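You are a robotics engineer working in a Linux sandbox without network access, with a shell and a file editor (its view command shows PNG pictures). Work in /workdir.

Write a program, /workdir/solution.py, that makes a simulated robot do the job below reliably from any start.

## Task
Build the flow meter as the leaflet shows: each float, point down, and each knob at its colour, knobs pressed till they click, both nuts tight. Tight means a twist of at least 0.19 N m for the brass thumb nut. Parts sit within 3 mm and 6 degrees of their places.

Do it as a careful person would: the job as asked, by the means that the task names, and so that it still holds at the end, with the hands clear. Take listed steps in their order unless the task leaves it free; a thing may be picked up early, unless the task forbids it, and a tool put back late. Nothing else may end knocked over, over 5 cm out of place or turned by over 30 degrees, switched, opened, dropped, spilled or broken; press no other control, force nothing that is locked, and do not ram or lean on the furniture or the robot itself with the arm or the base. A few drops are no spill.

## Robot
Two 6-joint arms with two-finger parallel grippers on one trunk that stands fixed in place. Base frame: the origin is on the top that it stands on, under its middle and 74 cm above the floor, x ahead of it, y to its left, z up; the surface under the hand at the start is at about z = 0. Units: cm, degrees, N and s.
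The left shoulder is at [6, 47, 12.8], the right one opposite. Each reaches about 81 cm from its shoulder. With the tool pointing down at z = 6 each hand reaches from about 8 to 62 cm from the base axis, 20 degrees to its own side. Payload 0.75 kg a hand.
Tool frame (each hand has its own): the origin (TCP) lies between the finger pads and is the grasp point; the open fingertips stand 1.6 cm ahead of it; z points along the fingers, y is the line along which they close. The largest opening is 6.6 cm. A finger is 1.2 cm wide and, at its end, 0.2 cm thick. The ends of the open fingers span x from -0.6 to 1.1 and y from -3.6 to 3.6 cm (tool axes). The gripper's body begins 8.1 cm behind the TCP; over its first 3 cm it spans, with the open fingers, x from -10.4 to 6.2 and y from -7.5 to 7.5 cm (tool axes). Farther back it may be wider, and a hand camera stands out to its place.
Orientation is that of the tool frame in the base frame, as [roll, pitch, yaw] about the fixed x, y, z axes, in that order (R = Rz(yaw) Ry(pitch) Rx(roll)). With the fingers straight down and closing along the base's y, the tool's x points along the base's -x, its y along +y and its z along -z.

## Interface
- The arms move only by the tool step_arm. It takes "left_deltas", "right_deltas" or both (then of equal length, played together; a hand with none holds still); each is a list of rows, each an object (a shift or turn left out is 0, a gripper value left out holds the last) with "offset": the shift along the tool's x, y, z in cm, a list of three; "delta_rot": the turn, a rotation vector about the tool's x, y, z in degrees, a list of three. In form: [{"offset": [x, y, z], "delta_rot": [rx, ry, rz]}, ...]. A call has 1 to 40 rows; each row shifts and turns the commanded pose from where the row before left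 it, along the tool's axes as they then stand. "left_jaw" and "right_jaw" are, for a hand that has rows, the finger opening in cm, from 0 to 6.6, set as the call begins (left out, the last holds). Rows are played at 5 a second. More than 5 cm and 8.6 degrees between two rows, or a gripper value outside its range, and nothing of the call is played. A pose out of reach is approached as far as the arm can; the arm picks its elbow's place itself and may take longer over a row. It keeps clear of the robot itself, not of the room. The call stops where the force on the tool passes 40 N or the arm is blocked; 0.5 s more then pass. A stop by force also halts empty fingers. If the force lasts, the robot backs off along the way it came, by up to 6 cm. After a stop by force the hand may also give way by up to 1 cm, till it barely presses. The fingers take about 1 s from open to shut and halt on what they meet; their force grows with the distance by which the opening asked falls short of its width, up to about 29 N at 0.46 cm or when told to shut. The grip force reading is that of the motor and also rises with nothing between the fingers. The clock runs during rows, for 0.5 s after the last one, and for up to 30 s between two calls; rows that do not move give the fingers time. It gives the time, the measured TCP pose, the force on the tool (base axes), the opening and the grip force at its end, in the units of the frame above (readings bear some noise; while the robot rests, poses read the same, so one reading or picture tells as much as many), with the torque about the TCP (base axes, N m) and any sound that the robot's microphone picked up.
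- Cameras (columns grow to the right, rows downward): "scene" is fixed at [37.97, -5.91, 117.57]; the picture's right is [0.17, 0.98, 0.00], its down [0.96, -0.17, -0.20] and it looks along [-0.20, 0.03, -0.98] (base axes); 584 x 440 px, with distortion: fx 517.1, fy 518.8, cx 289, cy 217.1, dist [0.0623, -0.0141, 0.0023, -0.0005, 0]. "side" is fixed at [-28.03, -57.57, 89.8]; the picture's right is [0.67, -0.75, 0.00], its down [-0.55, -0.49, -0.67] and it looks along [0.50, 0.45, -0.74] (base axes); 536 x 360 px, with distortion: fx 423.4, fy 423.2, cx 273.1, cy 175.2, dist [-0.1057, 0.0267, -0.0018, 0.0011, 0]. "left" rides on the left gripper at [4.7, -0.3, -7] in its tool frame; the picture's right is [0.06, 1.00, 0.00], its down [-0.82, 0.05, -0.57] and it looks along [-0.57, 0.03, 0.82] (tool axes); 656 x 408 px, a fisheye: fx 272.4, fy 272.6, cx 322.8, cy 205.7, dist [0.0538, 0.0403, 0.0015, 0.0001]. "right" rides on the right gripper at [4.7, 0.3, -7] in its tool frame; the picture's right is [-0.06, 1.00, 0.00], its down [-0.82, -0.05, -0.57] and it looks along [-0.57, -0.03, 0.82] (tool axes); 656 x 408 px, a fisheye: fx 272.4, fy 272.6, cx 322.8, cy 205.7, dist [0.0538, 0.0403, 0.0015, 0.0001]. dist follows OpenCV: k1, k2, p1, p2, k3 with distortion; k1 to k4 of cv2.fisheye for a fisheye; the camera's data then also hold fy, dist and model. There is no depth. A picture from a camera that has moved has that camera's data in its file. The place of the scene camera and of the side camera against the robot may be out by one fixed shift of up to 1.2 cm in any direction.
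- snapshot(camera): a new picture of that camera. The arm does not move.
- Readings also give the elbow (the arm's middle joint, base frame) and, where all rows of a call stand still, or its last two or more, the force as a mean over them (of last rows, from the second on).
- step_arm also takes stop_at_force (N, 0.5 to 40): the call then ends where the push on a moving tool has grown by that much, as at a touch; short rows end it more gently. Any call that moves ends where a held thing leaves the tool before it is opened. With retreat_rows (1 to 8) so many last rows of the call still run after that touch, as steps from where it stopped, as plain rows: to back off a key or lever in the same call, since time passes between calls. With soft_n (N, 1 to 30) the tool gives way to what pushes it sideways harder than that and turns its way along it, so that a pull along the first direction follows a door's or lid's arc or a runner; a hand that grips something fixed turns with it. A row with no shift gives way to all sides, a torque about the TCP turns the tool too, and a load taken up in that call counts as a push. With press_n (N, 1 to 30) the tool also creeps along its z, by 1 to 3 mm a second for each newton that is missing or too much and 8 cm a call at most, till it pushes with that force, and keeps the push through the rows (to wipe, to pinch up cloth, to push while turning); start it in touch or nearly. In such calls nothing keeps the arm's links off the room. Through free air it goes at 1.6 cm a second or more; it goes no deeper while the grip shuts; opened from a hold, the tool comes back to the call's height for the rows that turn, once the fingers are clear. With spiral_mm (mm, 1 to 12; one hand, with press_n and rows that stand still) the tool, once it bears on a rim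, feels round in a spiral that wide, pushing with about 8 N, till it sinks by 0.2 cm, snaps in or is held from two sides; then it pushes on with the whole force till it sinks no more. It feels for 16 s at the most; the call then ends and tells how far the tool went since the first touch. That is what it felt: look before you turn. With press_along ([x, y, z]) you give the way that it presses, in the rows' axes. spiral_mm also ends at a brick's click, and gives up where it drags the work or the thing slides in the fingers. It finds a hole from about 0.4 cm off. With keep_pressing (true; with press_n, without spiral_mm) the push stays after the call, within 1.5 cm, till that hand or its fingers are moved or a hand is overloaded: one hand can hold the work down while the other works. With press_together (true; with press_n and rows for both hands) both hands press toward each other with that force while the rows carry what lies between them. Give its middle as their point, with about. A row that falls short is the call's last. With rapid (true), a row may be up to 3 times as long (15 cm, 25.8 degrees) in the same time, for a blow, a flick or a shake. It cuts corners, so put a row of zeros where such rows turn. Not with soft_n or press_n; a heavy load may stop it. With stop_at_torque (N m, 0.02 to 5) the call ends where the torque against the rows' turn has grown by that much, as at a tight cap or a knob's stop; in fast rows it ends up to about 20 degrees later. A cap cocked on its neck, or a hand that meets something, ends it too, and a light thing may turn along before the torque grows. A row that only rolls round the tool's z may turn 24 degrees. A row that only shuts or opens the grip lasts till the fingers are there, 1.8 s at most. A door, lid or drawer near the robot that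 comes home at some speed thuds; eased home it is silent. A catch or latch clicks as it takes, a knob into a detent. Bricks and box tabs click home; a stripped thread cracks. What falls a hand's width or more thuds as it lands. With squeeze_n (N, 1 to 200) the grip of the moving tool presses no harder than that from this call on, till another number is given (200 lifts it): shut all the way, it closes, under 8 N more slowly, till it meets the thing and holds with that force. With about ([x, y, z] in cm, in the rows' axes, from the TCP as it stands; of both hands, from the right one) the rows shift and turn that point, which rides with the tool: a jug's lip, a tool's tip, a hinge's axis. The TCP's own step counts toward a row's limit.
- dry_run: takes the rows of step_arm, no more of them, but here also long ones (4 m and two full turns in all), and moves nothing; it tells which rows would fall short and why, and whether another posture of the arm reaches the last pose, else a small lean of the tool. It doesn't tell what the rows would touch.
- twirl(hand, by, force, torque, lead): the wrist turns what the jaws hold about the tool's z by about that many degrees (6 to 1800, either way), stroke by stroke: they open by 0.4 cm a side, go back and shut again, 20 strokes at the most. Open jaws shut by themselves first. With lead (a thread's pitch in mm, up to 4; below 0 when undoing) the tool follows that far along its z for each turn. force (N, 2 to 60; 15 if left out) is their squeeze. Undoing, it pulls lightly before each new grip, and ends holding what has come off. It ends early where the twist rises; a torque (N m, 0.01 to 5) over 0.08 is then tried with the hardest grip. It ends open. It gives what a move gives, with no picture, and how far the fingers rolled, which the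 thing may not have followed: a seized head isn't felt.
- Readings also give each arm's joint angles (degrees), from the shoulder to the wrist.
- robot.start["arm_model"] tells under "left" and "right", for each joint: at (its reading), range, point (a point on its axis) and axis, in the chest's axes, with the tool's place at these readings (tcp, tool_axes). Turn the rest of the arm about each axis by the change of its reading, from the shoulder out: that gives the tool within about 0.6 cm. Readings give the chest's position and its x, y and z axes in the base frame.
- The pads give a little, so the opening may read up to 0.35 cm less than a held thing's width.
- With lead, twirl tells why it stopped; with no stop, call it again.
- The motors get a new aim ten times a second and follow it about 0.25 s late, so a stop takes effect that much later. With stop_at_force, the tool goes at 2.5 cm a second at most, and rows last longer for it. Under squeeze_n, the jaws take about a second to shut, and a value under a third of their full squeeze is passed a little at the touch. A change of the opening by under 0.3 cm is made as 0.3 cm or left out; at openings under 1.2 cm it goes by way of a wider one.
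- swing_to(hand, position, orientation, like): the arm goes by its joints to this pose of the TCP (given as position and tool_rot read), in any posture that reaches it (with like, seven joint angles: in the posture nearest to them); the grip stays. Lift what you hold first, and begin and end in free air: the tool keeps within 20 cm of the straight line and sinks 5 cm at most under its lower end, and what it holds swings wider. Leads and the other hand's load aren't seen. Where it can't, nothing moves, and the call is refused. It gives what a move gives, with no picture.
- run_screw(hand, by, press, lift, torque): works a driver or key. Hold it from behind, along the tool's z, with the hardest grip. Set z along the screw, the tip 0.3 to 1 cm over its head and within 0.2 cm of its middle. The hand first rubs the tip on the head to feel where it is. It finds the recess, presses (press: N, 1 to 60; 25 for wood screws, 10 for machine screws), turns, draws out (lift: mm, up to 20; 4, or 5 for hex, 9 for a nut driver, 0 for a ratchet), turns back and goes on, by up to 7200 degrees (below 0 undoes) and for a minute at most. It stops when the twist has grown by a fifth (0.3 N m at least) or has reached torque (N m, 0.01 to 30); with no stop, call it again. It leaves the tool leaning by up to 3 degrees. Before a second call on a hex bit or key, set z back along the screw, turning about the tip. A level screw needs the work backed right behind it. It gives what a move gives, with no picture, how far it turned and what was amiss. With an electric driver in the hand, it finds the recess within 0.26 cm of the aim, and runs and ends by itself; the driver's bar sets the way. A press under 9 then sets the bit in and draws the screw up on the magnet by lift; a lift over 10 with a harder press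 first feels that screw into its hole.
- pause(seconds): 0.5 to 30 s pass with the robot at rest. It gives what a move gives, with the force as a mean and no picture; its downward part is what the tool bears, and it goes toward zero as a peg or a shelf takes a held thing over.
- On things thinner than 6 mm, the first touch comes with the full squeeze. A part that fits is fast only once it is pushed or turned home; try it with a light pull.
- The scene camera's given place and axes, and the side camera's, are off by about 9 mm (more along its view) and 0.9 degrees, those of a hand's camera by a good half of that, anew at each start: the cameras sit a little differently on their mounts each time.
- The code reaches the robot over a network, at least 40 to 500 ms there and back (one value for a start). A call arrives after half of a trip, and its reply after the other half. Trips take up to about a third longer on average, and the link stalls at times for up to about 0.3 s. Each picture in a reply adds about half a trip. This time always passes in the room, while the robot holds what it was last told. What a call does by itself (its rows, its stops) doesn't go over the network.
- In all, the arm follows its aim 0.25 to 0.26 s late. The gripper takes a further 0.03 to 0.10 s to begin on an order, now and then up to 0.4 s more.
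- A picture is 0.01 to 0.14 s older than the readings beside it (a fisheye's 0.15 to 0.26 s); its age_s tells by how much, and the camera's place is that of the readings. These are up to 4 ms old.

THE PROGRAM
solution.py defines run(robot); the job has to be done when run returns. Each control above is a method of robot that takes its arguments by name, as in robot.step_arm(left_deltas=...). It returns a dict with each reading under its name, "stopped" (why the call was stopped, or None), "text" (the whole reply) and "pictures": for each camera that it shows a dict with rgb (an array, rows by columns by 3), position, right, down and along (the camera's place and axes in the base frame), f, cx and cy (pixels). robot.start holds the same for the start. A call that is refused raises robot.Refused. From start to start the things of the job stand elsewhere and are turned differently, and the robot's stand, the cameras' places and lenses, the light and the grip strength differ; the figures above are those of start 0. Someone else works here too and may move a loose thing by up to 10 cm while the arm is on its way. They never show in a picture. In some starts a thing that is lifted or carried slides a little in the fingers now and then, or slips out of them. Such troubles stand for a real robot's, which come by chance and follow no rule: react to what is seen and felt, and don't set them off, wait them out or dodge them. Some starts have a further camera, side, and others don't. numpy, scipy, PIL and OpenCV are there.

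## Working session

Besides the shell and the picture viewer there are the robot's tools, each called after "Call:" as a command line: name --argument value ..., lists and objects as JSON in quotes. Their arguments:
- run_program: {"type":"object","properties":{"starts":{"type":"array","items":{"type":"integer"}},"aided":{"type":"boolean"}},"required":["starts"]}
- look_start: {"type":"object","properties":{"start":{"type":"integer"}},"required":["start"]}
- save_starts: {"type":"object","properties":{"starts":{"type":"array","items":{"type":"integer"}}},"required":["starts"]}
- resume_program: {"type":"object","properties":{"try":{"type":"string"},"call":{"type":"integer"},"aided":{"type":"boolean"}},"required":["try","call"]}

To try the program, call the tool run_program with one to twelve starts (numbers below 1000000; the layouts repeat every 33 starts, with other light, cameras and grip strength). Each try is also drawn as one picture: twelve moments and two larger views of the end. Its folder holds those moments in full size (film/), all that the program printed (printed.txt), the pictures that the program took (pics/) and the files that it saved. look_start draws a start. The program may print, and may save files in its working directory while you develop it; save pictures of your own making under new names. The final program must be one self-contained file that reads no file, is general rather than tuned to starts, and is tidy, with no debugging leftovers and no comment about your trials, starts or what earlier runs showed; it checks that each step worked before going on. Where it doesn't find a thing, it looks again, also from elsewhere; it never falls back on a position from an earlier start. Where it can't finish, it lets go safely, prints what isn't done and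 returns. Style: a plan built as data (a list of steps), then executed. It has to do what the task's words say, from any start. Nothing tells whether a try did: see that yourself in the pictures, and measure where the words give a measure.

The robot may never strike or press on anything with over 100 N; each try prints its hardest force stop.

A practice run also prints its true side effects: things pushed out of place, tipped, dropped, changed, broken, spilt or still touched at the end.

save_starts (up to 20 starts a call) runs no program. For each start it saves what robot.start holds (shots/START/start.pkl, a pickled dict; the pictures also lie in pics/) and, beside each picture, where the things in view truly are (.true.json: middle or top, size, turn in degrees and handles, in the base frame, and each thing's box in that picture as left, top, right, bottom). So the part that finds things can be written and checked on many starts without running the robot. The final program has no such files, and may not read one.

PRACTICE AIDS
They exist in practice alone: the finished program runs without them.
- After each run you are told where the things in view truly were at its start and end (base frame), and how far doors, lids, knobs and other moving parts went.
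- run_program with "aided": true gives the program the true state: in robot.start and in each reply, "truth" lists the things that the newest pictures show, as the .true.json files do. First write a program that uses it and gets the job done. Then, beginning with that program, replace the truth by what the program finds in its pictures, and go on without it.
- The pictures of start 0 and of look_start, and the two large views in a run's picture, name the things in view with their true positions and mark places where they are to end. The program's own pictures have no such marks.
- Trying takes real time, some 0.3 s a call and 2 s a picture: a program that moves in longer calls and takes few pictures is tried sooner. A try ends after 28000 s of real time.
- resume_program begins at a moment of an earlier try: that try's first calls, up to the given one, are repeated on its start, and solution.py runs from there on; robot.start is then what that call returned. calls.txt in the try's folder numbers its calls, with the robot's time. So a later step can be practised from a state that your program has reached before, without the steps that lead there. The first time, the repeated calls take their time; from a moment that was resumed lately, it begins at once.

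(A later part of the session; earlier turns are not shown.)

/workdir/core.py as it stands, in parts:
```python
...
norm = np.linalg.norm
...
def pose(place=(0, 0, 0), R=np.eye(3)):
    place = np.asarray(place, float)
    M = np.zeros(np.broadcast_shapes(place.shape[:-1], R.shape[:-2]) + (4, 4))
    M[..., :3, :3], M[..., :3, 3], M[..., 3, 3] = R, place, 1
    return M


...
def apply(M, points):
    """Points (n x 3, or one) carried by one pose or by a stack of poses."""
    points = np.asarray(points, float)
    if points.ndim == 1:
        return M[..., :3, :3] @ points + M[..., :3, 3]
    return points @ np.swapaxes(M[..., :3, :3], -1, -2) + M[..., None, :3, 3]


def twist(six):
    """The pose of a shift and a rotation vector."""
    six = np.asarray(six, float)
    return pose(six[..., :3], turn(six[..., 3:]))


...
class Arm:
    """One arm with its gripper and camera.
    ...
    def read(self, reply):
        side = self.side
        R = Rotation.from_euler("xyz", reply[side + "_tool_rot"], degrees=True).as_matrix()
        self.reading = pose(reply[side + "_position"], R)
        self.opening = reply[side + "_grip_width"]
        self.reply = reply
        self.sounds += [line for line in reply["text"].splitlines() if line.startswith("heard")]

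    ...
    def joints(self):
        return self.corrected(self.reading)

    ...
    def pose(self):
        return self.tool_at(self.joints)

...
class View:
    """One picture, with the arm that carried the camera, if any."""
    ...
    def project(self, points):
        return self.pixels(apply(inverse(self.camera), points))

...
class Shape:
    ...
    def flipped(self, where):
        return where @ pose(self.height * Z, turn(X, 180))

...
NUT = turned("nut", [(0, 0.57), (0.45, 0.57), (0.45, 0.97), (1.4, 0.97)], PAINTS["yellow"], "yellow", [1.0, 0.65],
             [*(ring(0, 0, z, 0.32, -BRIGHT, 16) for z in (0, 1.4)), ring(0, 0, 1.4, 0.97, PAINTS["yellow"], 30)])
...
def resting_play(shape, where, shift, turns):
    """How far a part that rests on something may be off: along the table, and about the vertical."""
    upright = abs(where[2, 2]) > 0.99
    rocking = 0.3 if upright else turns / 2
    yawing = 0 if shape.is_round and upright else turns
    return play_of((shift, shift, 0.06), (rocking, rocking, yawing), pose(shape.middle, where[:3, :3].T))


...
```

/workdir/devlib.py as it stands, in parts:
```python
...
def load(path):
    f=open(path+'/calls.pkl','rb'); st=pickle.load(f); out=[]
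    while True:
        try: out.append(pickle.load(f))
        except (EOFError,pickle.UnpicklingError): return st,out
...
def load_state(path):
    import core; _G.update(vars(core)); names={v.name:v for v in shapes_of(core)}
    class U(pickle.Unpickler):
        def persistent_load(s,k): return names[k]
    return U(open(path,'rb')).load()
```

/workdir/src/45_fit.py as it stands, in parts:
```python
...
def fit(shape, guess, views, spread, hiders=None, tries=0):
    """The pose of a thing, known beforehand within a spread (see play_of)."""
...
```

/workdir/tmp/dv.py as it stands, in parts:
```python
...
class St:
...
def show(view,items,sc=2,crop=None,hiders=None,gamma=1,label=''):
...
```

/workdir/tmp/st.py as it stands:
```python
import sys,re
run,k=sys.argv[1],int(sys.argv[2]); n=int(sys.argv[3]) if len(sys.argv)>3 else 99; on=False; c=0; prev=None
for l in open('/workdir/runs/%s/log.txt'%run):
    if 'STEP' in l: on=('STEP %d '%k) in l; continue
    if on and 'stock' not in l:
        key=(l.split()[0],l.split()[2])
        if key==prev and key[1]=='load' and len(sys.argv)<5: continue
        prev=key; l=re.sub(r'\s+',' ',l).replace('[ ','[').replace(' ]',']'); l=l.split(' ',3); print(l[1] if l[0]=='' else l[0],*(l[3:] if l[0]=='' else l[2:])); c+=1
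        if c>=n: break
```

```bash
cd /workdir; cat > tmp/q17.py <<'E'
from dv import *
for run in sys.argv[1:]:
    st,calls=load('runs/'+run); A={h:Arm(St(st),h) for h in('left','right')}; n=0
    for i,(nm,kw,r) in enumerate(calls):
        t=r if isinstance(r,str) else r.get('text','')
        if "robot's body" in t and nm!='dry_run' and n<3:
            n+=1; h=[k for k in kw if 'deltas' in k][0].split('_')[0]; a=A[h]; p0=a.reading.copy(); a.read(r)
            e=p0
            for row in kw[h+'_deltas']: e=e@twist(np.r_[row['offset'],row['delta_rot']])
            rr=lambda p:(norm((p[:3,3]-a.shoulder)[:2]).round(1),p[2,3].round(1))
            print(run,i+1,len(kw[h+'_deltas']),rr(p0),rr(a.reading),rr(e),a.joints.round(0),[l for l in t.splitlines() if 'body' in l][0][:200])
        elif not isinstance(r,str) and 'left_position' in r:
            for a in A.values(): a.read(r)
E
python3 tmp/q17.py 034_start130 034_start124 034_start122; cat tmp/dv.py
```

```text
034_start130 145 4 (np.float64(13.1), np.float64(3.6)) (np.float64(13.1), np.float64(3.3)) (np.float64(13.1), np.float64(2.1)) [-25. -18. 152.   2.  61.   1.] left hand out of reach, approached as far as the arm can: row 2 (row 2: the arm would meet the robot's body; short by 0.4 cm and 0.0 degrees)
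034_start130 147 11 (np.float64(13.1), np.float64(3.3)) (np.float64(12.7), np.float64(4.1)) (np.float64(13.0), np.float64(11.4)) [-25. -20. 151.   2.  64.   1.] left hand out of reach, approached as far as the arm can: row 3 (row 3: the arm would meet the robot's body; short by 0.7 cm and 0.0 degrees)
034_start130 149 10 (np.float64(12.7), np.float64(4.1)) (np.float64(12.7), np.float64(4.1)) (np.float64(12.7), np.float64(11.7)) [-25. -20. 151.   2.  64.   1.] left hand out of reach, approached as far as the arm can: row 1 (row 1: the arm would meet the robot's body; short by 0.9 cm and 0.0 degrees)
034_start124 151 5 (np.float64(13.5), np.float64(6.8)) (np.float64(13.5), np.float64(6.3)) (np.float64(13.5), np.float64(3.1)) [ 20. -18. 145.   3.  73.   9.] left hand out of reach, approached as far as the arm can: row 1 (row 1: the arm would meet the robot's body; short by 0.4 cm and 0.0 degrees)
034_start124 157 7 (np.float64(13.0), np.float64(11.2)) (np.float64(13.2), np.float64(9.7)) (np.float64(12.7), np.float64(6.3)) [ 24. -22. 141.   2.  83.   3.] left hand out of reach, approached as far as the arm can: row 5 (row 5: the arm would meet the robot's body; short by 0.9 cm and 1.0 degrees)
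034_start122 1536 5 (np.float64(14.9), np.float64(7.2)) (np.float64(15.0), np.float64(4.0)) (np.float64(14.8), np.float64(3.3)) [-37. -18. 150.  10.  61.  16.] right hand out of reach, approached as far as the arm can: row 5 (row 5: the arm would meet the robot's body; short by 0.7 cm and 0.0 degrees)
import sys,pickle,time; sys.path.insert(0,'/workdir'); sys.path.insert(0,'/workdir/tmp')
from core import *
import core; View.known=(None,None)
from devlib import *
from plot import *
np.set_printoptions(precision=2,suppress=True,linewidth=220)
class St:
    def __init__(s,st): s.start=st
def views_of(path):
    st,calls=load(path); A={h:Arm(St(st),h) for h in('left','right')}; V=[]
    for i,(n,kw,r) in enumerate(calls):
        if isinstance(r,str): continue
        if n=='snapshot':
            c=kw['camera']; v=View(r['pictures'][c],A.get(c)); v.call=i+1; v.truth=r.get('truth'); V.append(v)
        elif 'left_position' in r:
            for a in A.values(): a.read(r)
    return st,A,V
def show(view,items,sc=2,crop=None,hiders=None,gamma=1,label=''):
    im=cv2.resize(np.uint8(255*(view.rgb[:,:,::-1]/255)**gamma),None,fx=sc,fy=sc,interpolation=cv2.INTER_CUBIC); allu=[]
    for (sh,wh),col in zip(items,[(255,0,255),(0,255,255),(255,255,0)]*20):
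        e=visible_edges(sh,wh,view,hiders); uv=view.project(apply(wh,e[:,:3])); allu+=list(uv)
        for u in uv: cv2.circle(im,tuple(np.round(((u+.5)*sc-.5)*8).astype(int)),7,col,-1,cv2.LINE_AA,3)
    if crop:
        c=np.mean(allu,0) if allu else np.array(view.rgb.shape[1::-1])/2
        im=cv2.getRectSubPix(im,(int(crop[0]*sc),int(crop[1]*sc)),tuple(np.round(c*sc).tolist()))
    cv2.putText(im,label,(3,14),0,.5,(0,255,255)); return im
TRUTH={s:list(t.values()) if isinstance(t,dict) else t for s,t in pickle.load(open('/workdir/tmp/allt.pkl','rb')).items()}
def shape_fit(model,p,obs,sp,rounds=4,reaches=(4,2.5,1.6,1.6,1.6,1.6,1.6,1.6),own=True,verbose=True):
    """obs: list of groups [prior pose, spread, pose, [(view, world->cam matrix)...]]; model(p,view)->Shape"""
    p=np.array(p,float); p0=p.copy(); n=len(p)
    for rd in range(rounds):
        H=np.diag(1/np.square(sp)); g=H@(p0-p); keep=[]; rs=[]; ws=[]
        for o in obs:
            JJ=[];rr=[];ww=[]
            for v,C in o[3]:
                tc=C@o[2]; eye=inverse(tc)[:3,3]
                def ed(q):
                    s=model(q,v); return s.edges if s.profile is None else np.vstack([s.edges,s.silhouette(eye)])
                E=ed(p); vis=model(p,v).outline(eye); m=(np.abs(E[:,None,:3]-vis[None,:,:3]).sum(-1)<1e-9).any(1)
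                P=apply(tc,E[:,:3]); m&=v.within(v.pixels(P))&(P[:,2]>0)
                if own: m&=~v.behind_fingers(P,0.08)
                if len(o)>4 and o[4] is not None: m&=~hidden(o[4],apply(o[2],E[:,:3]),inverse(C)[:3,3],0.05)
                if m.sum()<5: continue
                e=E[m]; uv,nm=edge_pixels(e,tc,v); off,stg=find_edges(v,uv,nm,e[:,9:],reaches[rd])
                sl=1e3*((v.pixels(apply(tc,e[:,None,:3]+1e-3*np.eye(3)))-uv[:,None])*nm[:,None]).sum(-1)
                Jp=[]
                for i in range(n):
                    E2=ed(p+1e-5*np.eye(n)[i]); Jp.append(((E2[m,:3]-e[:,:3])*sl).sum(1)/1e-5 if len(E2)==len(E) else np.zeros(len(e)))
                JJ.append(np.c_[sl,np.radians(np.cross(e[:,:3],sl)),np.array(Jp).T]); rr.append(off); ww.append(stg/(1+(off/(.5*reaches[rd]))**2)**2)
            if not JJ: continue
            J=np.vstack(JJ); r=np.concatenate(rr); w=np.concatenate(ww); rs.append(r); ws.append(w); N=J.T@(J*w[:,None]); b=J.T@(w*r)
            Pr=np.diag(1/np.square(np.maximum(o[1],1e-4))); A=N[:6,:6]+Pr; bb=b[:6]-Pr@twist_of(inverse(o[0])@o[2]); B=N[:6,6:]
            H=H+N[6:,6:]-B.T@np.linalg.solve(A,B); g=g+b[6:]-B.T@np.linalg.solve(A,bb); keep.append((o,A,B,bb))
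        d=np.linalg.solve(H,g); p=p+d
        for o,A,B,bb in keep: o[2]=o[2]@twist(np.linalg.solve(A,bb-B@d))
        r=np.concatenate(rs); w=np.concatenate(ws)
    if verbose: print('rms',np.sqrt((w*r*r).sum()/w.sum()).round(3),'support',w.mean().round(2),'\np ',p.round(3).tolist(),'\nsd',(.3*np.sqrt(np.diag(np.linalg.inv(H)))).round(3).tolist())
    return p
def old_views(path):
    st,log=pickle.load(open(path+'/log.pkl','rb')); A={h:Arm(St(st),h) for h in('left','right')}; V=[]
    for l in log:
        if l[0]=='pic': A[l[1]].read(l[3]); V.append(View(l[2],A[l[1]]))
    return st,A,V
```

```bash
cd /workdir; grep -n "DROP\|STEP" runs/034_start124/log.txt | head -9 | cut -c1-100; python3 tmp/st.py 034_start124 3 60 | cut -c1-150 | sed -n '9,48p'; grep "stock sleeve" runs/034_start124/log.txt | head -5 | cut -c1-120
```

```text
13: 106   232 STEP 0 real 236
40: 146   291 STEP 1 real 294
69: 194   357 STEP 2 real 353
77: 210   380 DROP blue knob at [10.66 13.15  8.55] ['heard: snap']
146: 391   713 STEP 3 real 850
155: 409   740 DROP sleeve at [37.    4.53 19.19] ['heard: snap', 'heard: thud']
207: 542   958 STEP 4 real 1123
409 TROUBLE sleeve: injected slip 
479 sleeve right cost 13.5 final True lean 52 52 at [37.51 -25.49 4.94] opening 2.2 
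482 rack 0.89/66 [0.03 0.13 0.07 0.02 0.01 0.12] 
482 sleeve 0.77/27 [0.1 -0.11 0.08 -0.1 0.66 0.12] 
488 rack 0.86/77 [0.11 0.16 0.1 -0.03 0.01 0.27] 
488 sleeve 0.82/25 [0.07 -0.13 0.08 -0.39 0.29 0.27] 
489 grip off [0. -0.14 0.12 -0.28 0.24 0.33] width 1.12 force 33.2 
492 load 0.86/34 [0.04 0.01 -0.02 -0.1 0.71 -0.] w 1.12 | err [0.38 0.14 0.23] tilt 1/1 
496 load 0.86/41 [0.02 0. 0. -0.08 0.21 0.] w 1.12 | err [-0.03 0.14 0.16] tilt 1/1 
496 meter 0.00/0 [-31.93 -10.13 -0.03 0. 0. -0.58] 
499 load 0.82/39 [0.01 -0. -0. -0.02 -0.17 0.] w 1.12 | err [-0. 0.15 0.12] tilt 0/1 
499 meter 0.00/0 [-31.93 -10.13 -0.03 0. 0. -0.58] 
502 settled [0.04 0.03 11.85 -0.14 -0.17] F [2.3, 6.6, -0.2] 1.12 
503 plunged [0.06 0.04 11.29 -0.16 -0.49] F [4.2, 9.1, 1.3] 1.12 
504 borne 2.5 [-0.11 0.01 10.82 -0.34 0.1] F [2.5, 7.0, 3.4] 1.12 
505 lowered [0.29 -0.03 1.34 -0.07 -1.19] F [0.8, 2.5, 1.9] 1.12 
506 borne 2.5 [0.27 -0.09 1.29 -0.45 -1.14] F [2.7, 6.5, 1.9] 1.12 
507 borne 6 [0.25 -0.1 1.19 -0.64 -1.16] F [6.2, 15.0, 4.6] 1.12 
508 borne 6 [0.26 -0.11 1.16 -0.7 -1.18] F [6.4, 14.9, 4.2] 1.12 
511 load 0.71/36 [0.02 0.02 -0.02 -0.3 0.07 -0.01] w 1.12 | err [-0.01 0.13 0.19] tilt 1/0 
511 TROUBLE sleeve: the sleeve does not come to rest on its seat 
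518 load 0.82/38 [0.03 -0.01 0. -0.06 0.59 0.] w 1.12 | err [-0.15 0.04 0.23] tilt 0/0 
518 meter 0.00/0 [-31.93 -10.13 -0.03 0. 0. -0.58] 
521 load 0.84/40 [0.01 -0. 0. -0.02 0.09 0.] w 1.12 | err [-0.06 0.04 0.14] tilt 0/0 
521 meter 0.00/0 [-31.93 -10.13 -0.03 0. 0. -0.58] 
530 settled [0.11 -0.06 11.74 -0.02 -0.34] F [3.0, 8.3, 1.3] 1.12 
531 plunged [0.06 0.01 10.56 0.19 0.06] F [4.4, 12.9, 2.4] 1.12 
532 lowered [0.17 -0.01 0.94 0.21 -0.72] F [-0.5, 1.5, 2.4] 1.12 
533 borne 2.5 [0.14 -0.04 0.76 -0.05 -0.64] F [1.2, 5.2, 2.8] 1.12 
534 borne 2.5 [0.13 -0.04 0.73 -0.05 -0.64] F [1.1, 6.0, 3.3] 1.12 
535 borne 6 [0.11 -0.08 0.64 -0.57 -0.52] F [1.9, 6.4, 5.5] 1.12 
536 borne 6 [0.09 -0.14 0.51 -0.9 -0.37] F [4.2, 9.8, 4.2] 1.12 
537 borne 6 [0.09 -0.15 0.47 -0.97 -0.38] F [4.9, 10.5, 5.4] 1.12 
538 release [0.08 -0.16 0.44 -0.97 -0.26] F [2.1, 3.5, -0.2] 1.12 
542 seat 0.54/15 [0.02 -0.01 0.05 -0.05 0.02 -0.] | err [-0.07 -0. 0.08] tilt 0/0 
 478   859 stock sleeve racked [ 37.49 -25.36   4.98] tilt 0 | err [0.36 0.09 0.08] tilt 0/0
```

```bash
cd /workdir; python3 tmp/st.py 033_start80 5 60 | cut -c1-150 | sed -n '1,34p'; grep -n "TROUBLE\|STEP" runs/033_start80/log.txt | head -12 | cut -c1-100
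```

```text
332 tube left cost 0.7 final True lean 0 0 at [35.34 33.95 5.01] opening 3.4 
335 rack 0.92/76 [0.06 -0.04 -0.01 -0. -0. 0.] 
335 tube 0.53/75 [0.09 0.01 -0.01 0.26 0.38 0.] 
343 rack 0.86/67 [0.08 -0.08 -0.03 0.02 -0.01 0.] 
343 tube 0.59/84 [0.13 0.01 -0.02 0.02 -0. 0.] 
344 grip off [0.14 0.08 0.03 0.15 0.04 0.15] width 1.88 force 33.3 
347 load 0.62/90 [0.01 0.02 -0.04 -0.09 -0.12 -0.] w 1.88 | err [-0.14 -0.06 -0.02] tilt 1/1 
350 load 0.64/94 [0.02 0.01 -0.02 -0.06 -0.02 -0.] w 1.88 | err [0.05 -0.19 -0.1] tilt 1/1 
350 meter 0.92/142 [0.07 -0.04 -0. 0.09 -0.01 0.03] 
353 load 0.62/90 [0.01 0. -0.02 -0.01 -0.11 -0.] w 1.88 | err [0.04 -0.17 -0.09] tilt 1/1 
353 meter 0.91/135 [0.07 -0.05 -0.01 0.12 -0.06 -0.03] 
362 settled [-0.05 -0.02 1.71 0.08 0.02] F [-1.4, 1.3, 0.0] 1.88 
364 plunged [0.09 -0.04 0.91 -0.02 -0.31] F [1.1, -2.0, 1.9] 1.88 
366 push 5 [0.03 -0.01 -0.09 -0.02 -0.12] F [0.3, -1.1, 2.3] 1.88 
367 push 12 [0.14 -0.03 -0.11 -0.01 -0.42] F [2.3, -3.9, 15.4] 1.88 
368 push 16 [0.22 -0.04 -0.13 -0.1 -0.73] F [1.0, -3.0, 21.1] 1.88 
369 release [0.2 0.01 -0.1 -0.02 -0.54] F [-1.7, 2.7, 1.6] 1.88 
373 seat 0.53/75 [0. -0.02 -0.02 0.34 -0.08 -0.] | err [0.02 -0.11 0.03] tilt 0/0 
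13: 106   230 STEP 0 real 247
39: 160   316 STEP 1 real 335
61: 200   388 STEP 2 real 400
90: 260   471 STEP 3 real 505
112: 292   522 STEP 4 real 558
134: 330   572 STEP 5 real 620
156: 373   633 STEP 6 real 705
187: 433   724 TROUBLE tube: the tube does not come to rest on its seat
206: 465   759 TROUBLE tube: the tube does not come to rest on its seat
220: 491   788 TROUBLE tube: the tube does not come to rest on its seat
247: 564   880 STEP 7 real 1050
250: 569   898 TROUBLE tube: the tube is not where it was
```

```bash
cd /workdir; python3 tmp/st.py 033_start80 6 60 | cut -c1-150 | sed -n '1,28p'; python3 tmp/st.py 034_start131 3 60 | cut -c1-150 | grep -v "meter\|rack" | sed -n '5,30p'
```

```text
374 tube left cost 0.7 final True lean 0 0 at [39.17 23.63 5.01] opening 3.4 
377 rack 0.95/49 [0. -0. -0.01 0. -0. 0.52] 
377 tube 0.54/76 [0.04 0.02 -0. -0.14 0.57 0.52] 
382 rack 0.97/45 [0.02 -0.01 -0.02 0. -0. 0.57] 
382 tube 0.60/85 [0.08 0.04 -0.01 0.29 -0.02 0.57] 
383 grip off [0.08 -0.06 0.15 0.33 0.01 0.5] width 1.88 force 33.3 
386 load 0.58/86 [-0.03 0.01 -0.03 0.27 -0.11 -0.01] w 1.88 | err [-0.09 -0.09 -0.03] tilt 1/1 
389 load 0.66/97 [0.03 0.01 -0.02 0.43 -0.21 -0.] w 1.88 | err [0.07 -0.12 -0.05] tilt 0/0 
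389 meter 0.90/148 [0.05 -0.04 -0. 0.09 0.01 0.05] 
392 load 0.68/100 [0.02 0. -0.02 0.07 -0.1 0.] w 1.88 | err [0.12 -0.16 -0.07] tilt 1/1 
392 meter 0.90/141 [0.06 -0.05 -0. 0.11 -0.01 0.03] 
401 settled [-0.03 0.15 1.52 -0.11 0.16] F [2.8, -3.3, 0.1] 1.88 
403 plunged [0.2 0.24 1.28 0.14 -0.83] F [2.0, -7.0, 10.8] 1.88 
406 load 0.64/94 [0.01 0. -0.03 -0.2 0.47 0.] w 1.88 | err [0.06 -0.19 -0.06] tilt 1/1 
411 settled [-0.05 0.02 1.81 -0.18 -0.1] F [2.3, -3.9, 1.6] 1.88 
413 plunged [0.05 0.05 1.18 0.03 -0.18] F [0.3, -0.8, 0.9] 1.88 
416 load 0.66/97 [0.02 -0. -0.02 -0.1 -0.1 0.] w 1.88 | err [0.11 -0.17 -0.01] tilt 0/0 
424 settled [-0.05 -0.05 1.82 -0.2 -0.01] F [1.2, -2.8, 1.3] 1.88 
426 plunged [0.14 -0.01 1.16 0.02 -0.41] F [0.3, -0.5, 4.2] 1.88 
427 spiral [0.3 -0.02 -0.23 -0.07 -1.03] F [-5.5, 7.8, 9.7] 1.88 ['the left tool went since the first touch: [0.02, 0.04, -0.15]'] 
428 push 5 [1.09 -0.06 -0.25 -0.21 -3.25] F [-0.8, -1.1, 22.9] 1.88 
429 push 12 [1.54 -0.11 -1.06 -0.45 -4.35] F [-0.7, -1.2, 26.5] 1.91 
430 push 16 [1.72 -0.14 -1.86 -0.52 -4.96] F [-3.1, 2.6, 27.1] 1.91 
433 load 0.34/41 [-0.11 0.01 -0.08 -0.01 0.68 0.] w 1.88 | err [0.63 -1.02 -1.93] tilt 5/7 
433 TROUBLE tube: the tube does not come to rest on its seat 
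440 load 0.48/72 [0.01 -0. -0.01 0.04 -0.64 -0.] w 1.88 | err [0.41 -0.7 -2.97] tilt 1/10 
440 meter 0.91/145 [0.05 -0.07 -0.02 0.06 0.01 -0.04] 
443 load 0.46/70 [-0.03 -0.07 -0.03 0.27 2.63 -0.01] w 1.88 | err [0.23 -0.62 -2.96] tilt 3/10 
246 load 0.77/52 [0.04 0.01 0.05 0.22 -0.21 -0.] w 1.1 | err [-0.16 -0.13 -0.03] tilt 1/0 
250 DROP sleeve at [37.72 0.85 18.] ['heard: snap', 'heard: thud'] 
250 TROUBLE sleeve: injected slip 
320 sleeve right cost 10.5 final True lean 52 52 at [36.14 -26.89 4.94] opening 2.7 
324 sleeve 0.65/20 [-0.03 0.14 0.01 0.01 -0.01 -0.] | err [-0.52 0.09 0.04] tilt 0/0 
328 sleeve 0.17/6 [-0.09 0.31 -0.02 -0.29 0.09 0.29] 
329 grip off [-0.09 0.28 0.06 -0.48 -0.15 0.35] width 1.18 force 32.6 
332 load 0.73/39 [-0.04 0.01 0.02 -0.08 -0.22 0.] w 1.18 | err [-0.5 0. 0.03] tilt 1/1 
336 load 0.68/38 [-0.02 -0. 0.01 0.01 0.16 -0.] w 1.18 | err [0.21 -0.02 0.06] tilt 1/1 
339 load 0.64/35 [-0.03 0. 0. 0.01 0. -0.] w 1.18 | err [0.21 0.02 0.11] tilt 1/1 
342 settled [0.04 -0.03 11.85 -0.17 -0.1] F [4.9, 12.3, 3.0] 1.18 
343 plunged [0.04 0.04 11.3 -0.07 -0.5] F [5.3, 12.6, 3.9] 1.18 
344 borne 2.5 [-0.21 -0.02 10.13 -0.41 0.5] F [3.0, 6.9, 1.2] 1.2 
345 lowered [0.22 0.02 1.44 0.16 -1.43] F [0.4, 2.8, 3.6] 1.18 
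346 borne 2.5 [0.26 0.03 1.23 0.22 -1.72] F [4.9, 13.7, 2.8] 1.18 
347 borne 2.5 [0.28 0.01 1.08 0.16 -1.91] F [6.2, 15.5, 2.9] 1.18 
348 borne 2.5 [0.27 0.01 1.04 0.16 -1.91] F [5.6, 13.8, 2.7] 1.18 
349 borne 6 [0.27 0.02 0.8 -0.02 -2.1] F [7.2, 19.2, 3.4] 1.18 
350 borne 6 [0.28 0.02 0.75 -0.13 -2.2] F [8.8, 20.9, 4.5] 1.18 
353 load 0.64/31 [-0.01 0. -0.03 -0.01 0.27 -0.] w 1.18 | err [0.18 0.09 0.15] tilt 2/0 
353 TROUBLE sleeve: the sleeve does not come to rest on its seat 
360 load 0.60/32 [-0.03 -0.01 0.01 -0.06 -0.4 -0.] w 1.12 | err [0.25 -0.15 0.11] tilt 1/1 
363 load 0.60/33 [-0.02 -0. 0. -0.03 -0.25 0.] w 1.12 | err [0.23 -0.07 0.09] tilt 0/2 
364 settled [0.01 -0. 11.93 0.19 0.14] F [5.6, 12.7, 1.2] 1.12 
365 plunged [0.12 -0.05 10.55 -0.14 0.02] F [5.2, 14.3, 2.6] 1.12 
366 lowered [0.09 -0.05 1.24 -0.09 -0.71] F [-2.1, -4.9, 4.2] 1.1 
```

```bash
cd /workdir; for s in 126 128; do echo == $s; grep "STEP 1[67]\|TROUBLE nut\|DROP nut\|stock nut\| nut [lr]\|way round\|  nut \|seat" runs/034_start$s/log.txt | sed -n '/STEP 16/,$p' | cut -c1-140 | sed 's/  */ /g' | head -26; done
```

```text
== 126
1650 3199 STEP 16 real 2850
1651 3199 nut right cost 3.6 final True lean 23 22 at [ 35.95 -45.45 0.72] opening 3.3
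1654 3208 nut 0.88/75 [ 0.14 0. -0.01 0.02 0.02 -0. ]
1654 3208 way round 0.88/75 0.47/37 -35.6
1659 3215 nut 0.73/69 [ 0.02 0.02 0.06 -0. -0.02 -0. ]
1667 3226 DROP nut at [ 35.98 -45.56 5.61] ['heard: snap']
1667 3226 TROUBLE nut: injected slip
1737 3363 stock nut loose [ 38.68 -46.36 0.62] tilt 0
1737 3363 stock nut loose [ 14.3 -31.95 0.71] tilt 0
1738 3363 nut right cost 4.4 final True lean 23 22 at [ 14.3 -31.95 0.71] opening 3.3
1741 3380 nut 0.78/66 [ 0.06 -0.03 0. 0. -0.02 -0. ]
1741 3380 way round 0.78/66 0.47/37 -26.6
1745 3385 nut 0.75/72 [ 0.02 0.04 0.03 0.01 -0.02 -0. ]
1767 3420 seat 0.82/76 [-0.03 0.11 0.68 0.78 -0.45 -0. ]
1771 3437 nut 0.82/70 [-0.02 -0.03 0.69]
1842 3562 nut 0.83/70 [ 0.01 -0.01 0.05]
1842 3562 STEP 17 real 3146
1844 3569 nut right cost 1.1 final True lean 0 0 at [ 38.68 -46.36 0.62] opening 3.3
1847 3573 nut 0.67/57 [ 0.06 0.04 -0.06 -0. 0.02 0. ]
1847 3573 way round 0.69/59 0.64/46 -7.6
1852 3580 nut 0.63/53 [ 0.03 0.01 -0.08 -0. -0.03 -0. ]
1875 3614 seat 0.77/59 [ 0.01 0.05 -0.27 0.4 -0.4 -0. ]
1878 3623 nut 0.74/57 [-0.03 0.02 -0.29]
2085 3922 nut 0.75/57 [-0.09 0.03 -0.29]
2085 3922 TROUBLE nut: a nut does not come tight
2092 3929 nut 0.75/58 [-0.08 0.07 -0.27]
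== 128
 953 1810 STEP 16 real 1855
 954 1810 nut left cost 4.6 final True lean 23 22 at [ 23.57 -17.58 0.69] opening 3.3
 957 1819 nut 0.87/74 [ 0.12 0.06 -0.03 0. -0.01 -0. ]
 957 1819 way round 0.88/74 0.44/34 -37.0
 965 1830 nut 0.75/69 [ 0.07 -0.03 0.06 -0.01 -0.01 0. ]
 985 1862 seat 0.81/74 [ 0.08 -0.05 0.62 0.16 0.4 -0. ]
 988 1872 nut 0.78/66 [ 0.02 -0.03 0.64]
1064 2008 nut 0.77/66 [ 0.01 -0. 0.06]
1064 2008 STEP 17 real 2070
1067 2018 nut right cost 2.8 final True lean 15 15 at [ 29.55 -32.83 0.7 ] opening 3.3
1070 2024 nut 0.87/74 [ 0.03 0.04 -0.03 -0.02 0.01 -0. ]
1070 2024 way round 0.88/74 0.50/38 -33.0
1074 2030 nut 0.75/68 [ 0.03 -0.03 0.02 -0.01 -0. 0. ]
1082 2042 DROP nut at [ 29.13 -32.54 4.54] []
1082 2042 TROUBLE nut: injected slip
1152 2186 stock nut loose [ 26.4 -30.98 0.55] tilt 0
1153 2186 nut right cost 4.6 final True lean 15 15 at [ 26.4 -30.98 0.55] opening 3.3
1156 2197 nut 0.60/51 [-0.15 0.01 -0.08 0.01 0.04 0. ]
1156 2197 way round 0.66/56 0.66/47 -3.1
1162 2206 nut 0.42/38 [ 0.05 -0.01 -0.05 -0.01 0.04 0. ]
1189 2250 seat 0.67/52 [ 0.06 0.07 -0.29 0.2 0.25 -0. ]
1193 2268 nut 0.69/54 [ 0.12 0.03 -0.25]
1423 2621 nut 0.74/57 [ 0.18 -0.01 -0.3 ]
1423 2621 TROUBLE nut: a nut does not come tight
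1430 2629 nut 0.71/56 [ 0.17 -0.04 -0.23]
1665 2991 nut 0.70/56 [ 0.15 -0.01 -0.31]
```

```bash
cd /workdir; cat > tmp/q18.py <<'E'
from dv import *
core.log=lambda *a:None
ims=[]
for run,call,xy in (('034_start128',1156,(26.3,-31)),('034_start126',1847,(38.7,-46.3)),('034_start128',1070,(29.55,-32.83))):
    st,calls=load('runs/'+run)
    import glob
    b,k,n=load_state(sorted(glob.glob('runs/%s/state_*.pkl'%run))[0]); arms={a.side:a for a in b.arms}
    for i in range(call):
        nm,kw,r=calls[i]
        if not isinstance(r,str) and 'left_position' in r and nm!='snapshot':
            for a in b.arms: a.read(r)
    a=arms[kw['camera']]; v=View(r['pictures'][a.side],a)
    w=pose((*xy,0)); F=[fit(NUT,x,[v],resting_play(NUT,x,.25,4),None,400) for x in (w,NUT.flipped(w))]
    print([(round(f.support,2),round(f.count),round(f.evidence,1),f.pose[:3,3].round(2)) for f in F])
    c=v.project(apply(w,NUT.middle)); raw=cv2.getRectSubPix(cv2.resize(v.rgb[:,:,::-1].copy(),None,fx=5,fy=5,interpolation=cv2.INTER_CUBIC),(350,350),tuple((c*5).tolist()))
    ims.append(np.hstack([raw]+[show(v,[(NUT,f.pose)],5,(70,70)) for f in F]))
cv2.imwrite('tmp/o.png',np.vstack(ims))
E
python3 tmp/q18.py; cat src/45_fit.py
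```

```text
[(np.float64(0.41), 35, np.float64(1.2), array([ 26.15, -30.93,  -0.04])), (np.float64(0.65), 46, np.float64(17.8), array([ 26.41, -30.99,   1.37]))]
[(np.float64(0.61), 52, np.float64(17.9), array([ 38.72, -46.32,  -0.07])), (np.float64(0.64), 45, np.float64(17.0), array([ 38.87, -46.33,   1.39]))]
[(np.float64(0.87), 74, np.float64(39.9), array([ 29.56, -32.78,  -0.03])), (np.float64(0.54), 42, np.float64(11.1), array([ 29.75, -32.69,   1.44]))]


# ---------------------------------------------------------------- fitting edges to pictures

@dataclass
class Fit:
    pose: np.ndarray
    information: np.ndarray
    support: float
    count: float

    @property
    def score(self):
        """The share of the edges that were found, less where they are few."""
        return self.support * self.count / (self.count + 10)

    @property
    def evidence(self):
        """The number of edges that were found, less a share of those that were looked for."""
        return self.count * (1 - 0.4 / max(self.support, 1e-6))


UNSEEN = Fit(pose(), np.zeros((6, 6)), 0.0, 0.0)


def best_of(fits):
    return max(fits, key=lambda found: found.score, default=UNSEEN)


def play_of(shift, turns, frame=pose()):
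    """How far a thing may be off along and about the axes of a frame that rides on it, as a 6 x 6 matrix."""
    R = frame[:3, :3]
    carried = np.block([[R, np.radians(np.cross(frame[:3, 3], R.T).T)], [0 * R, R]])
    return carried * np.maximum(np.concatenate([np.broadcast_to(shift, 3), np.broadcast_to(turns, 3)]), 0.005)


def visible_edges(shape, where, view, hiders=None):
    to_camera = inverse(view.camera) @ where
    edges = shape.outline(inverse(to_camera)[:3, 3])
    points = apply(to_camera, edges[:, :3])
    keep = view.within(view.pixels(points)) & (points[:, 2] > 0)
    edges, points = edges[keep], points[keep]
    if view.arm and shape is not FINGERS:
        edges = edges[~view.behind_fingers(points, 0.03)]
    if hiders is not None:
        edges = edges[~hidden(hiders, apply(where, edges[:, :3]), view.camera[:3, 3], 0.05)]
    return edges


def edge_pixels(edges, to_camera, view):
    """The samples' pixels, and the outward normals of their edges in the picture."""
    uv, ahead, out = (view.pixels(apply(to_camera, edges[:, :3] + 0.01 * step))
                      for step in (0, edges[:, 3:6], edges[:, 6:9]))
    normal = unit(ahead - uv)[:, ::-1] * [-1, 1]
    return uv, normal * np.sign((normal * (out - uv)).sum(1))[:, None]


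def contrast(inside_less_outside, paint):
    any_kind = ~paint.any(-1)
    return np.where(any_kind, 0.6 * norm(inside_less_outside, axis=-1), (inside_less_outside * paint).sum(-1))


def find_edges(view, uv, normal, paint, reach):
    """How far along each normal an edge lies, and a weight for its strength."""
    steps = np.arange(-reach - 2, reach + 2.01, 0.25)
    image = view.rgb.astype(np.float32)
    colours = sum(sample(image, (uv + k * normal[:, ::-1] * [-1, 1])[:, None] + steps[:, None] * normal[:, None],
                         cv2.INTER_CUBIC) for k in (-1, 0, 1)) / 3
    slope = contrast(-4 * ndimage.gaussian_filter1d(colours, 2.6, axis=1, order=1, mode="nearest"), paint[:, None])
    before, here, after, steps = slope[:, :-2], slope[:, 1:-1], slope[:, 2:], steps[1:-1]
    peak = (here > before) & (here >= after) & (here > 0) & (np.abs(steps) <= reach)
    best = np.where(peak, np.sqrt(np.abs(here)) * np.exp(-0.5 * (steps / reach)**2), -1).argmax(1)
    a, b, c, found = (values[np.arange(len(uv)), best] for values in (before, here, after, peak))
    offset = steps[best] + np.where(found, 0.125 * (a - c) / np.minimum(a - 2 * b + c, -1e-9), 0)
    grain = np.sqrt(np.where(paint.any(1), (paint @ view.grain * paint).sum(1), 0.36 * view.grain.trace()))
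    return offset, found * np.clip((b - 2 * grain - 0.7) / (3 * grain + 2), 0, 1)


def refine(shape, start, sights, guess, spread, reaches):
    """Moves a pose till its edges lie on those of the pictures.

    Blur makes all edges seem a little farther in or out, which is a seventh unknown.
    """
    where, prior = start, np.diag([0, 0, 0, 0, 0, 0, 60.0])
    prior[:6, :6] = np.linalg.inv(spread @ spread.T)
    for reach in reaches:
        slopes, offsets, strengths = [], [], []
        for view, camera, edges in sights:
            to_camera = inverse(camera) @ where
            uv, normal = edge_pixels(edges, to_camera, view)
            offset, strength = find_edges(view, uv, normal, edges[:, 9:], reach)
            moved = view.pixels(apply(to_camera, edges[:, None, :3] + 1e-3 * np.eye(3))) - uv[:, None]
            slope = 1e3 * (moved * normal[:, None]).sum(-1)
            slopes.append(np.column_stack([slope, np.radians(np.cross(edges[:, :3], slope)), np.ones(len(uv))]))
            offsets.append(offset)
            strengths.append(strength * view.within(uv))
        J, offset, strength = np.vstack(slopes), np.concatenate(offsets), np.concatenate(strengths)
        astray, step = np.append(twist_of(inverse(guess) @ where), 0), np.zeros(7)
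        for width in (0.8, 0.6, 0.45, 0.4, 0.4):
            weight = strength / (1 + ((offset - J @ step) / (width * reach))**2)**2
            information = J.T @ (J * weight[:, None])
            step = np.linalg.solve(information + prior, J.T @ (weight * offset) - prior @ astray)
        where = where @ twist(step[:6])
    agreement = strength / (1 + ((offset - J @ step) / 1.2)**2)**2
    shared = np.outer(information[6, :6], information[6, :6]) / (information[6, 6] + prior[6, 6])
    return Fit(where, information[:6, :6] - shared, agreement.mean(), agreement.sum())


def likely_poses(sights, guess, spread, tries):
    """Poses round the guess, best first, with the share of their edges that have contrast in the pictures."""
    steps = np.random.default_rng(0).normal(0, 1, (tries, 6))
    steps[0] = 0
    poses = guess @ twist(steps @ spread.T)
    scores = np.zeros(tries)
    for view, camera, edges in sights:
        edges = edges[::len(edges) // 90 + 1]
        normal = edge_pixels(edges, inverse(camera) @ guess, view)[1]
        uv = view.pixels(apply(inverse(camera) @ poses, edges[:, :3]))
        inside, outside = (sample(view.blurred, uv + side * normal).astype(np.float32) for side in (-1.8, 1.8))
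        step = np.maximum(contrast(inside - outside, edges[:, 9:]), 0)
        scores += (np.tanh(step / 30) * view.within(uv)).mean(1) / len(sights)
    order = np.argsort(-scores)
    return poses[order], scores[order]


def sights_of(shape, where, views, hiders):
    sights = [(view, view.camera, visible_edges(shape, where, view, hiders)) for view in views]
    return [sight for sight in sights if len(sight[2]) > 3]


def fit(shape, guess, views, spread, hiders=None, tries=0):
    """The pose of a thing, known beforehand within a spread (see play_of)."""
    sights = sights_of(shape, guess, views, hiders)
    if not sights:
        return UNSEEN
    starts = [guess, *likely_poses(sights, guess, spread, tries)[0][:3]] if tries else [guess]
    best = max((refine(shape, start, sights, guess, spread, (5, 3, 2)) for start in starts), key=lambda f: f.count)
    sights = sights_of(shape, best.pose, views, hiders)
    return refine(shape, best.pose, sights, guess, spread, (2.5, 1.6, 1.6)) if sights else UNSEEN
```

View /workdir/tmp/o.png

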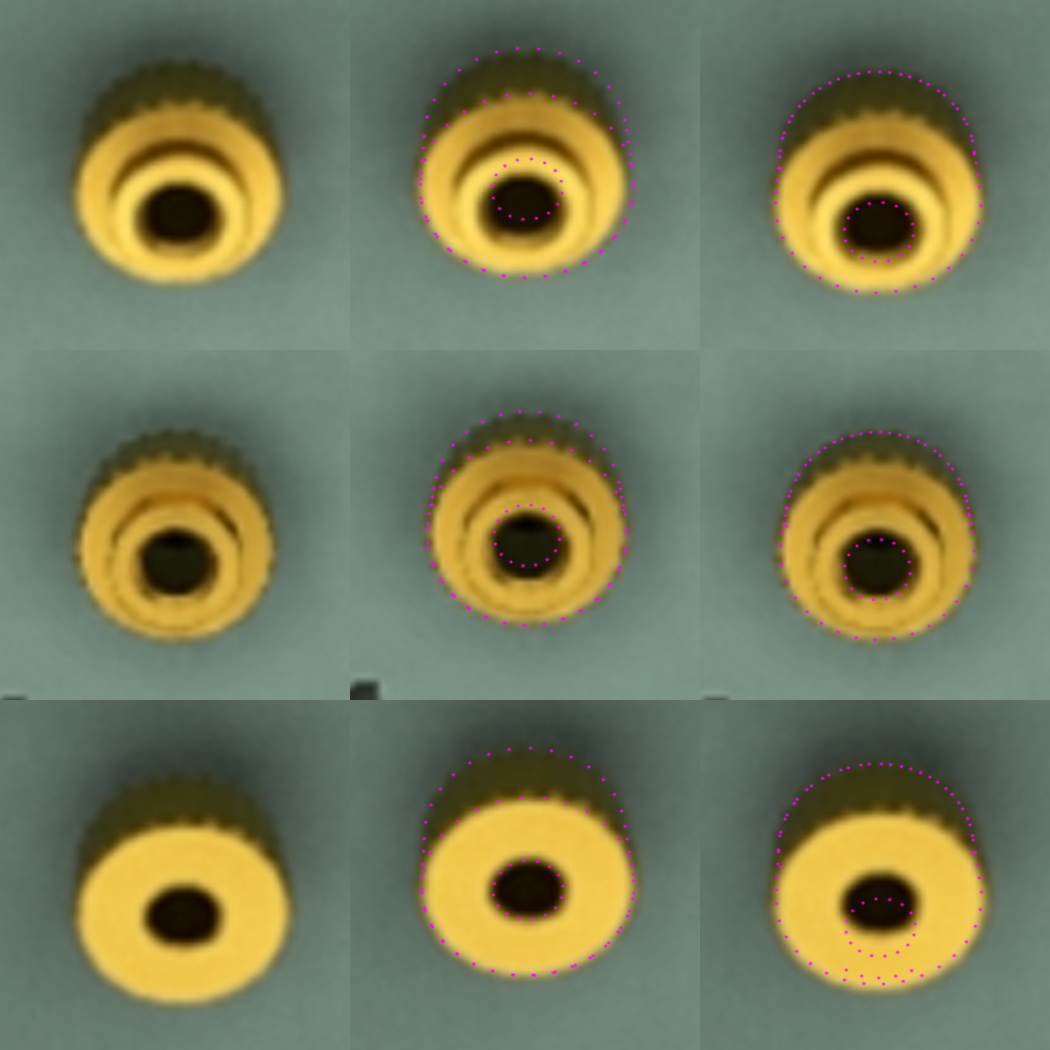

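```bash
cd /workdir; cat > tmp/q19.py <<'E'
# slides at the first lift, by the truth (compact)
from ds import *
import os,re
from multiprocessing import Pool
def one(run):
    st,calls=load('runs/'+run); A={h:Arm(St(st),h) for h in('left','right')}; out=[]; N={}
    for i,(nm,kw,r) in enumerate(calls[:-3]):
        if isinstance(r,str) or 'left_position' not in r or not r.get('truth'): continue
        for s,a in A.items():
            if kw.get(s+'_jaw')==0 and len(kw[s+'_deltas'])==1 and calls[i-1][0]=='snapshot' and r[s+'_grip_width']>.12:
                a.read(r); p=a.reading[:3,3]; w=a.opening
                t=min(r['truth'],key=lambda t:norm((np.array(t['centre'])-p)*[1,1,.3])+9*('holder' in t['name']))
                if norm((np.array(t['centre'])-p)[:2])>3.5: continue
                nme=t['name'].split()[-1]; N[nme]=N.get(nme,0)+1; d0=np.array(t['centre'])-p; row=[]
                for j in (i+1,i+2):
                    r2=calls[j][2]
                    if isinstance(r2,str) or s+'_position' not in r2: break
                    q=np.array(r2[s+'_position']); C=[np.array(u['centre'])-q for u in r2['truth'] if u['name']==t['name']]
                    if C: row.append((min(C,key=lambda c:norm(c-d0))-d0,r2[s+'_grip_width'],r2[s+'_gripper_force']))
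                if row and row[-1][0][2]<-.22: out.append('%s %s w%.2f %s'%(run[:3]+'_'+run[9:],nme,w,' '.join('dz%.2f w%.2f f%.0f'%(d[2],x,f) for d,x,f in row)))
    return N,out
if __name__=='__main__':
    runs=sorted(os.path.basename(p) for k in sys.argv[1:] for p in glob.glob('runs/%s_*'%k)); T={}
    with Pool(2) as p:
        for N,o in p.imap(one,runs):
            for k,v in N.items(): T[k]=T.get(k,0)+v
            for l in o[:3]: print(l)
    print(T,len(runs))
E
python3 tmp/q19.py 021 022 024 031 033 034 2>&1 | head -50
```

```text
021_1 sleeve w1.13 dz-1.35 w1.11 f33 dz-1.16 w1.11 f33
021_5 tube w1.88 dz0.03 w1.88 f34 dz-0.23 w1.88 f33
021_5 float w1.10 dz-0.05 w1.10 f33 dz-0.26 w1.10 f33
021_5 stopper w2.15 dz-0.05 w2.15 f33 dz-0.22 w2.15 f33
021_8 sleeve w1.19 dz-0.03 w1.19 f33 dz-0.43 w1.19 f33
021_8 stopper w2.13 dz0.00 w2.13 f32 dz-0.38 w2.13 f33
022_23 tube w1.88 dz-0.64 w1.88 f32 dz-0.69 w1.88 f32
022_23 tube w1.88 dz-0.38 w1.88 f32 dz-0.35 w1.88 f32
024_1 tube w1.88 dz-0.60 w1.88 f33 dz-0.66 w1.88 f33
024_19 stopper w0.30 dz-4.46 w0.30 f29 dz-4.51 w0.30 f29
024_19 stopper w0.30 dz-4.60 w0.30 f29 dz-4.65 w0.30 f29
024_2 sleeve w1.14 dz-1.39 w1.12 f32 dz-1.39 w1.12 f32
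024_23 plate w0.30 dz-3.36 w0.00 f25 dz-8.68 w0.00 f25
024_29 sleeve w1.13 dz-1.16 w1.10 f33 dz-1.21 w1.10 f33
024_4 float w1.13 dz-0.26 w1.13 f33 dz-0.28 w1.13 f33
033_77 plate w0.30 dz-0.95 w0.30 f32 dz-1.20 w0.29 f33
033_83 sleeve w1.14 dz-1.54 w1.12 f32 dz-1.57 w1.12 f32
033_84 stopper w0.30 dz-4.40 w0.30 f29 dz-4.47 w0.30 f29
034_126 tube w1.89 dz-0.54 w1.89 f29 dz-0.59 w1.89 f29
034_126 plate w0.31 dz-3.37 w0.00 f20 dz-8.69 w0.00 f20
034_128 sleeve w1.11 dz-1.21 w1.11 f33 dz-1.28 w1.11 f33
{'knob': 157, 'sleeve': 101, 'tube': 137, 'float': 138, 'stopper': 132, 'plate': 39, 'bar': 41, 'nut': 1} 49
```

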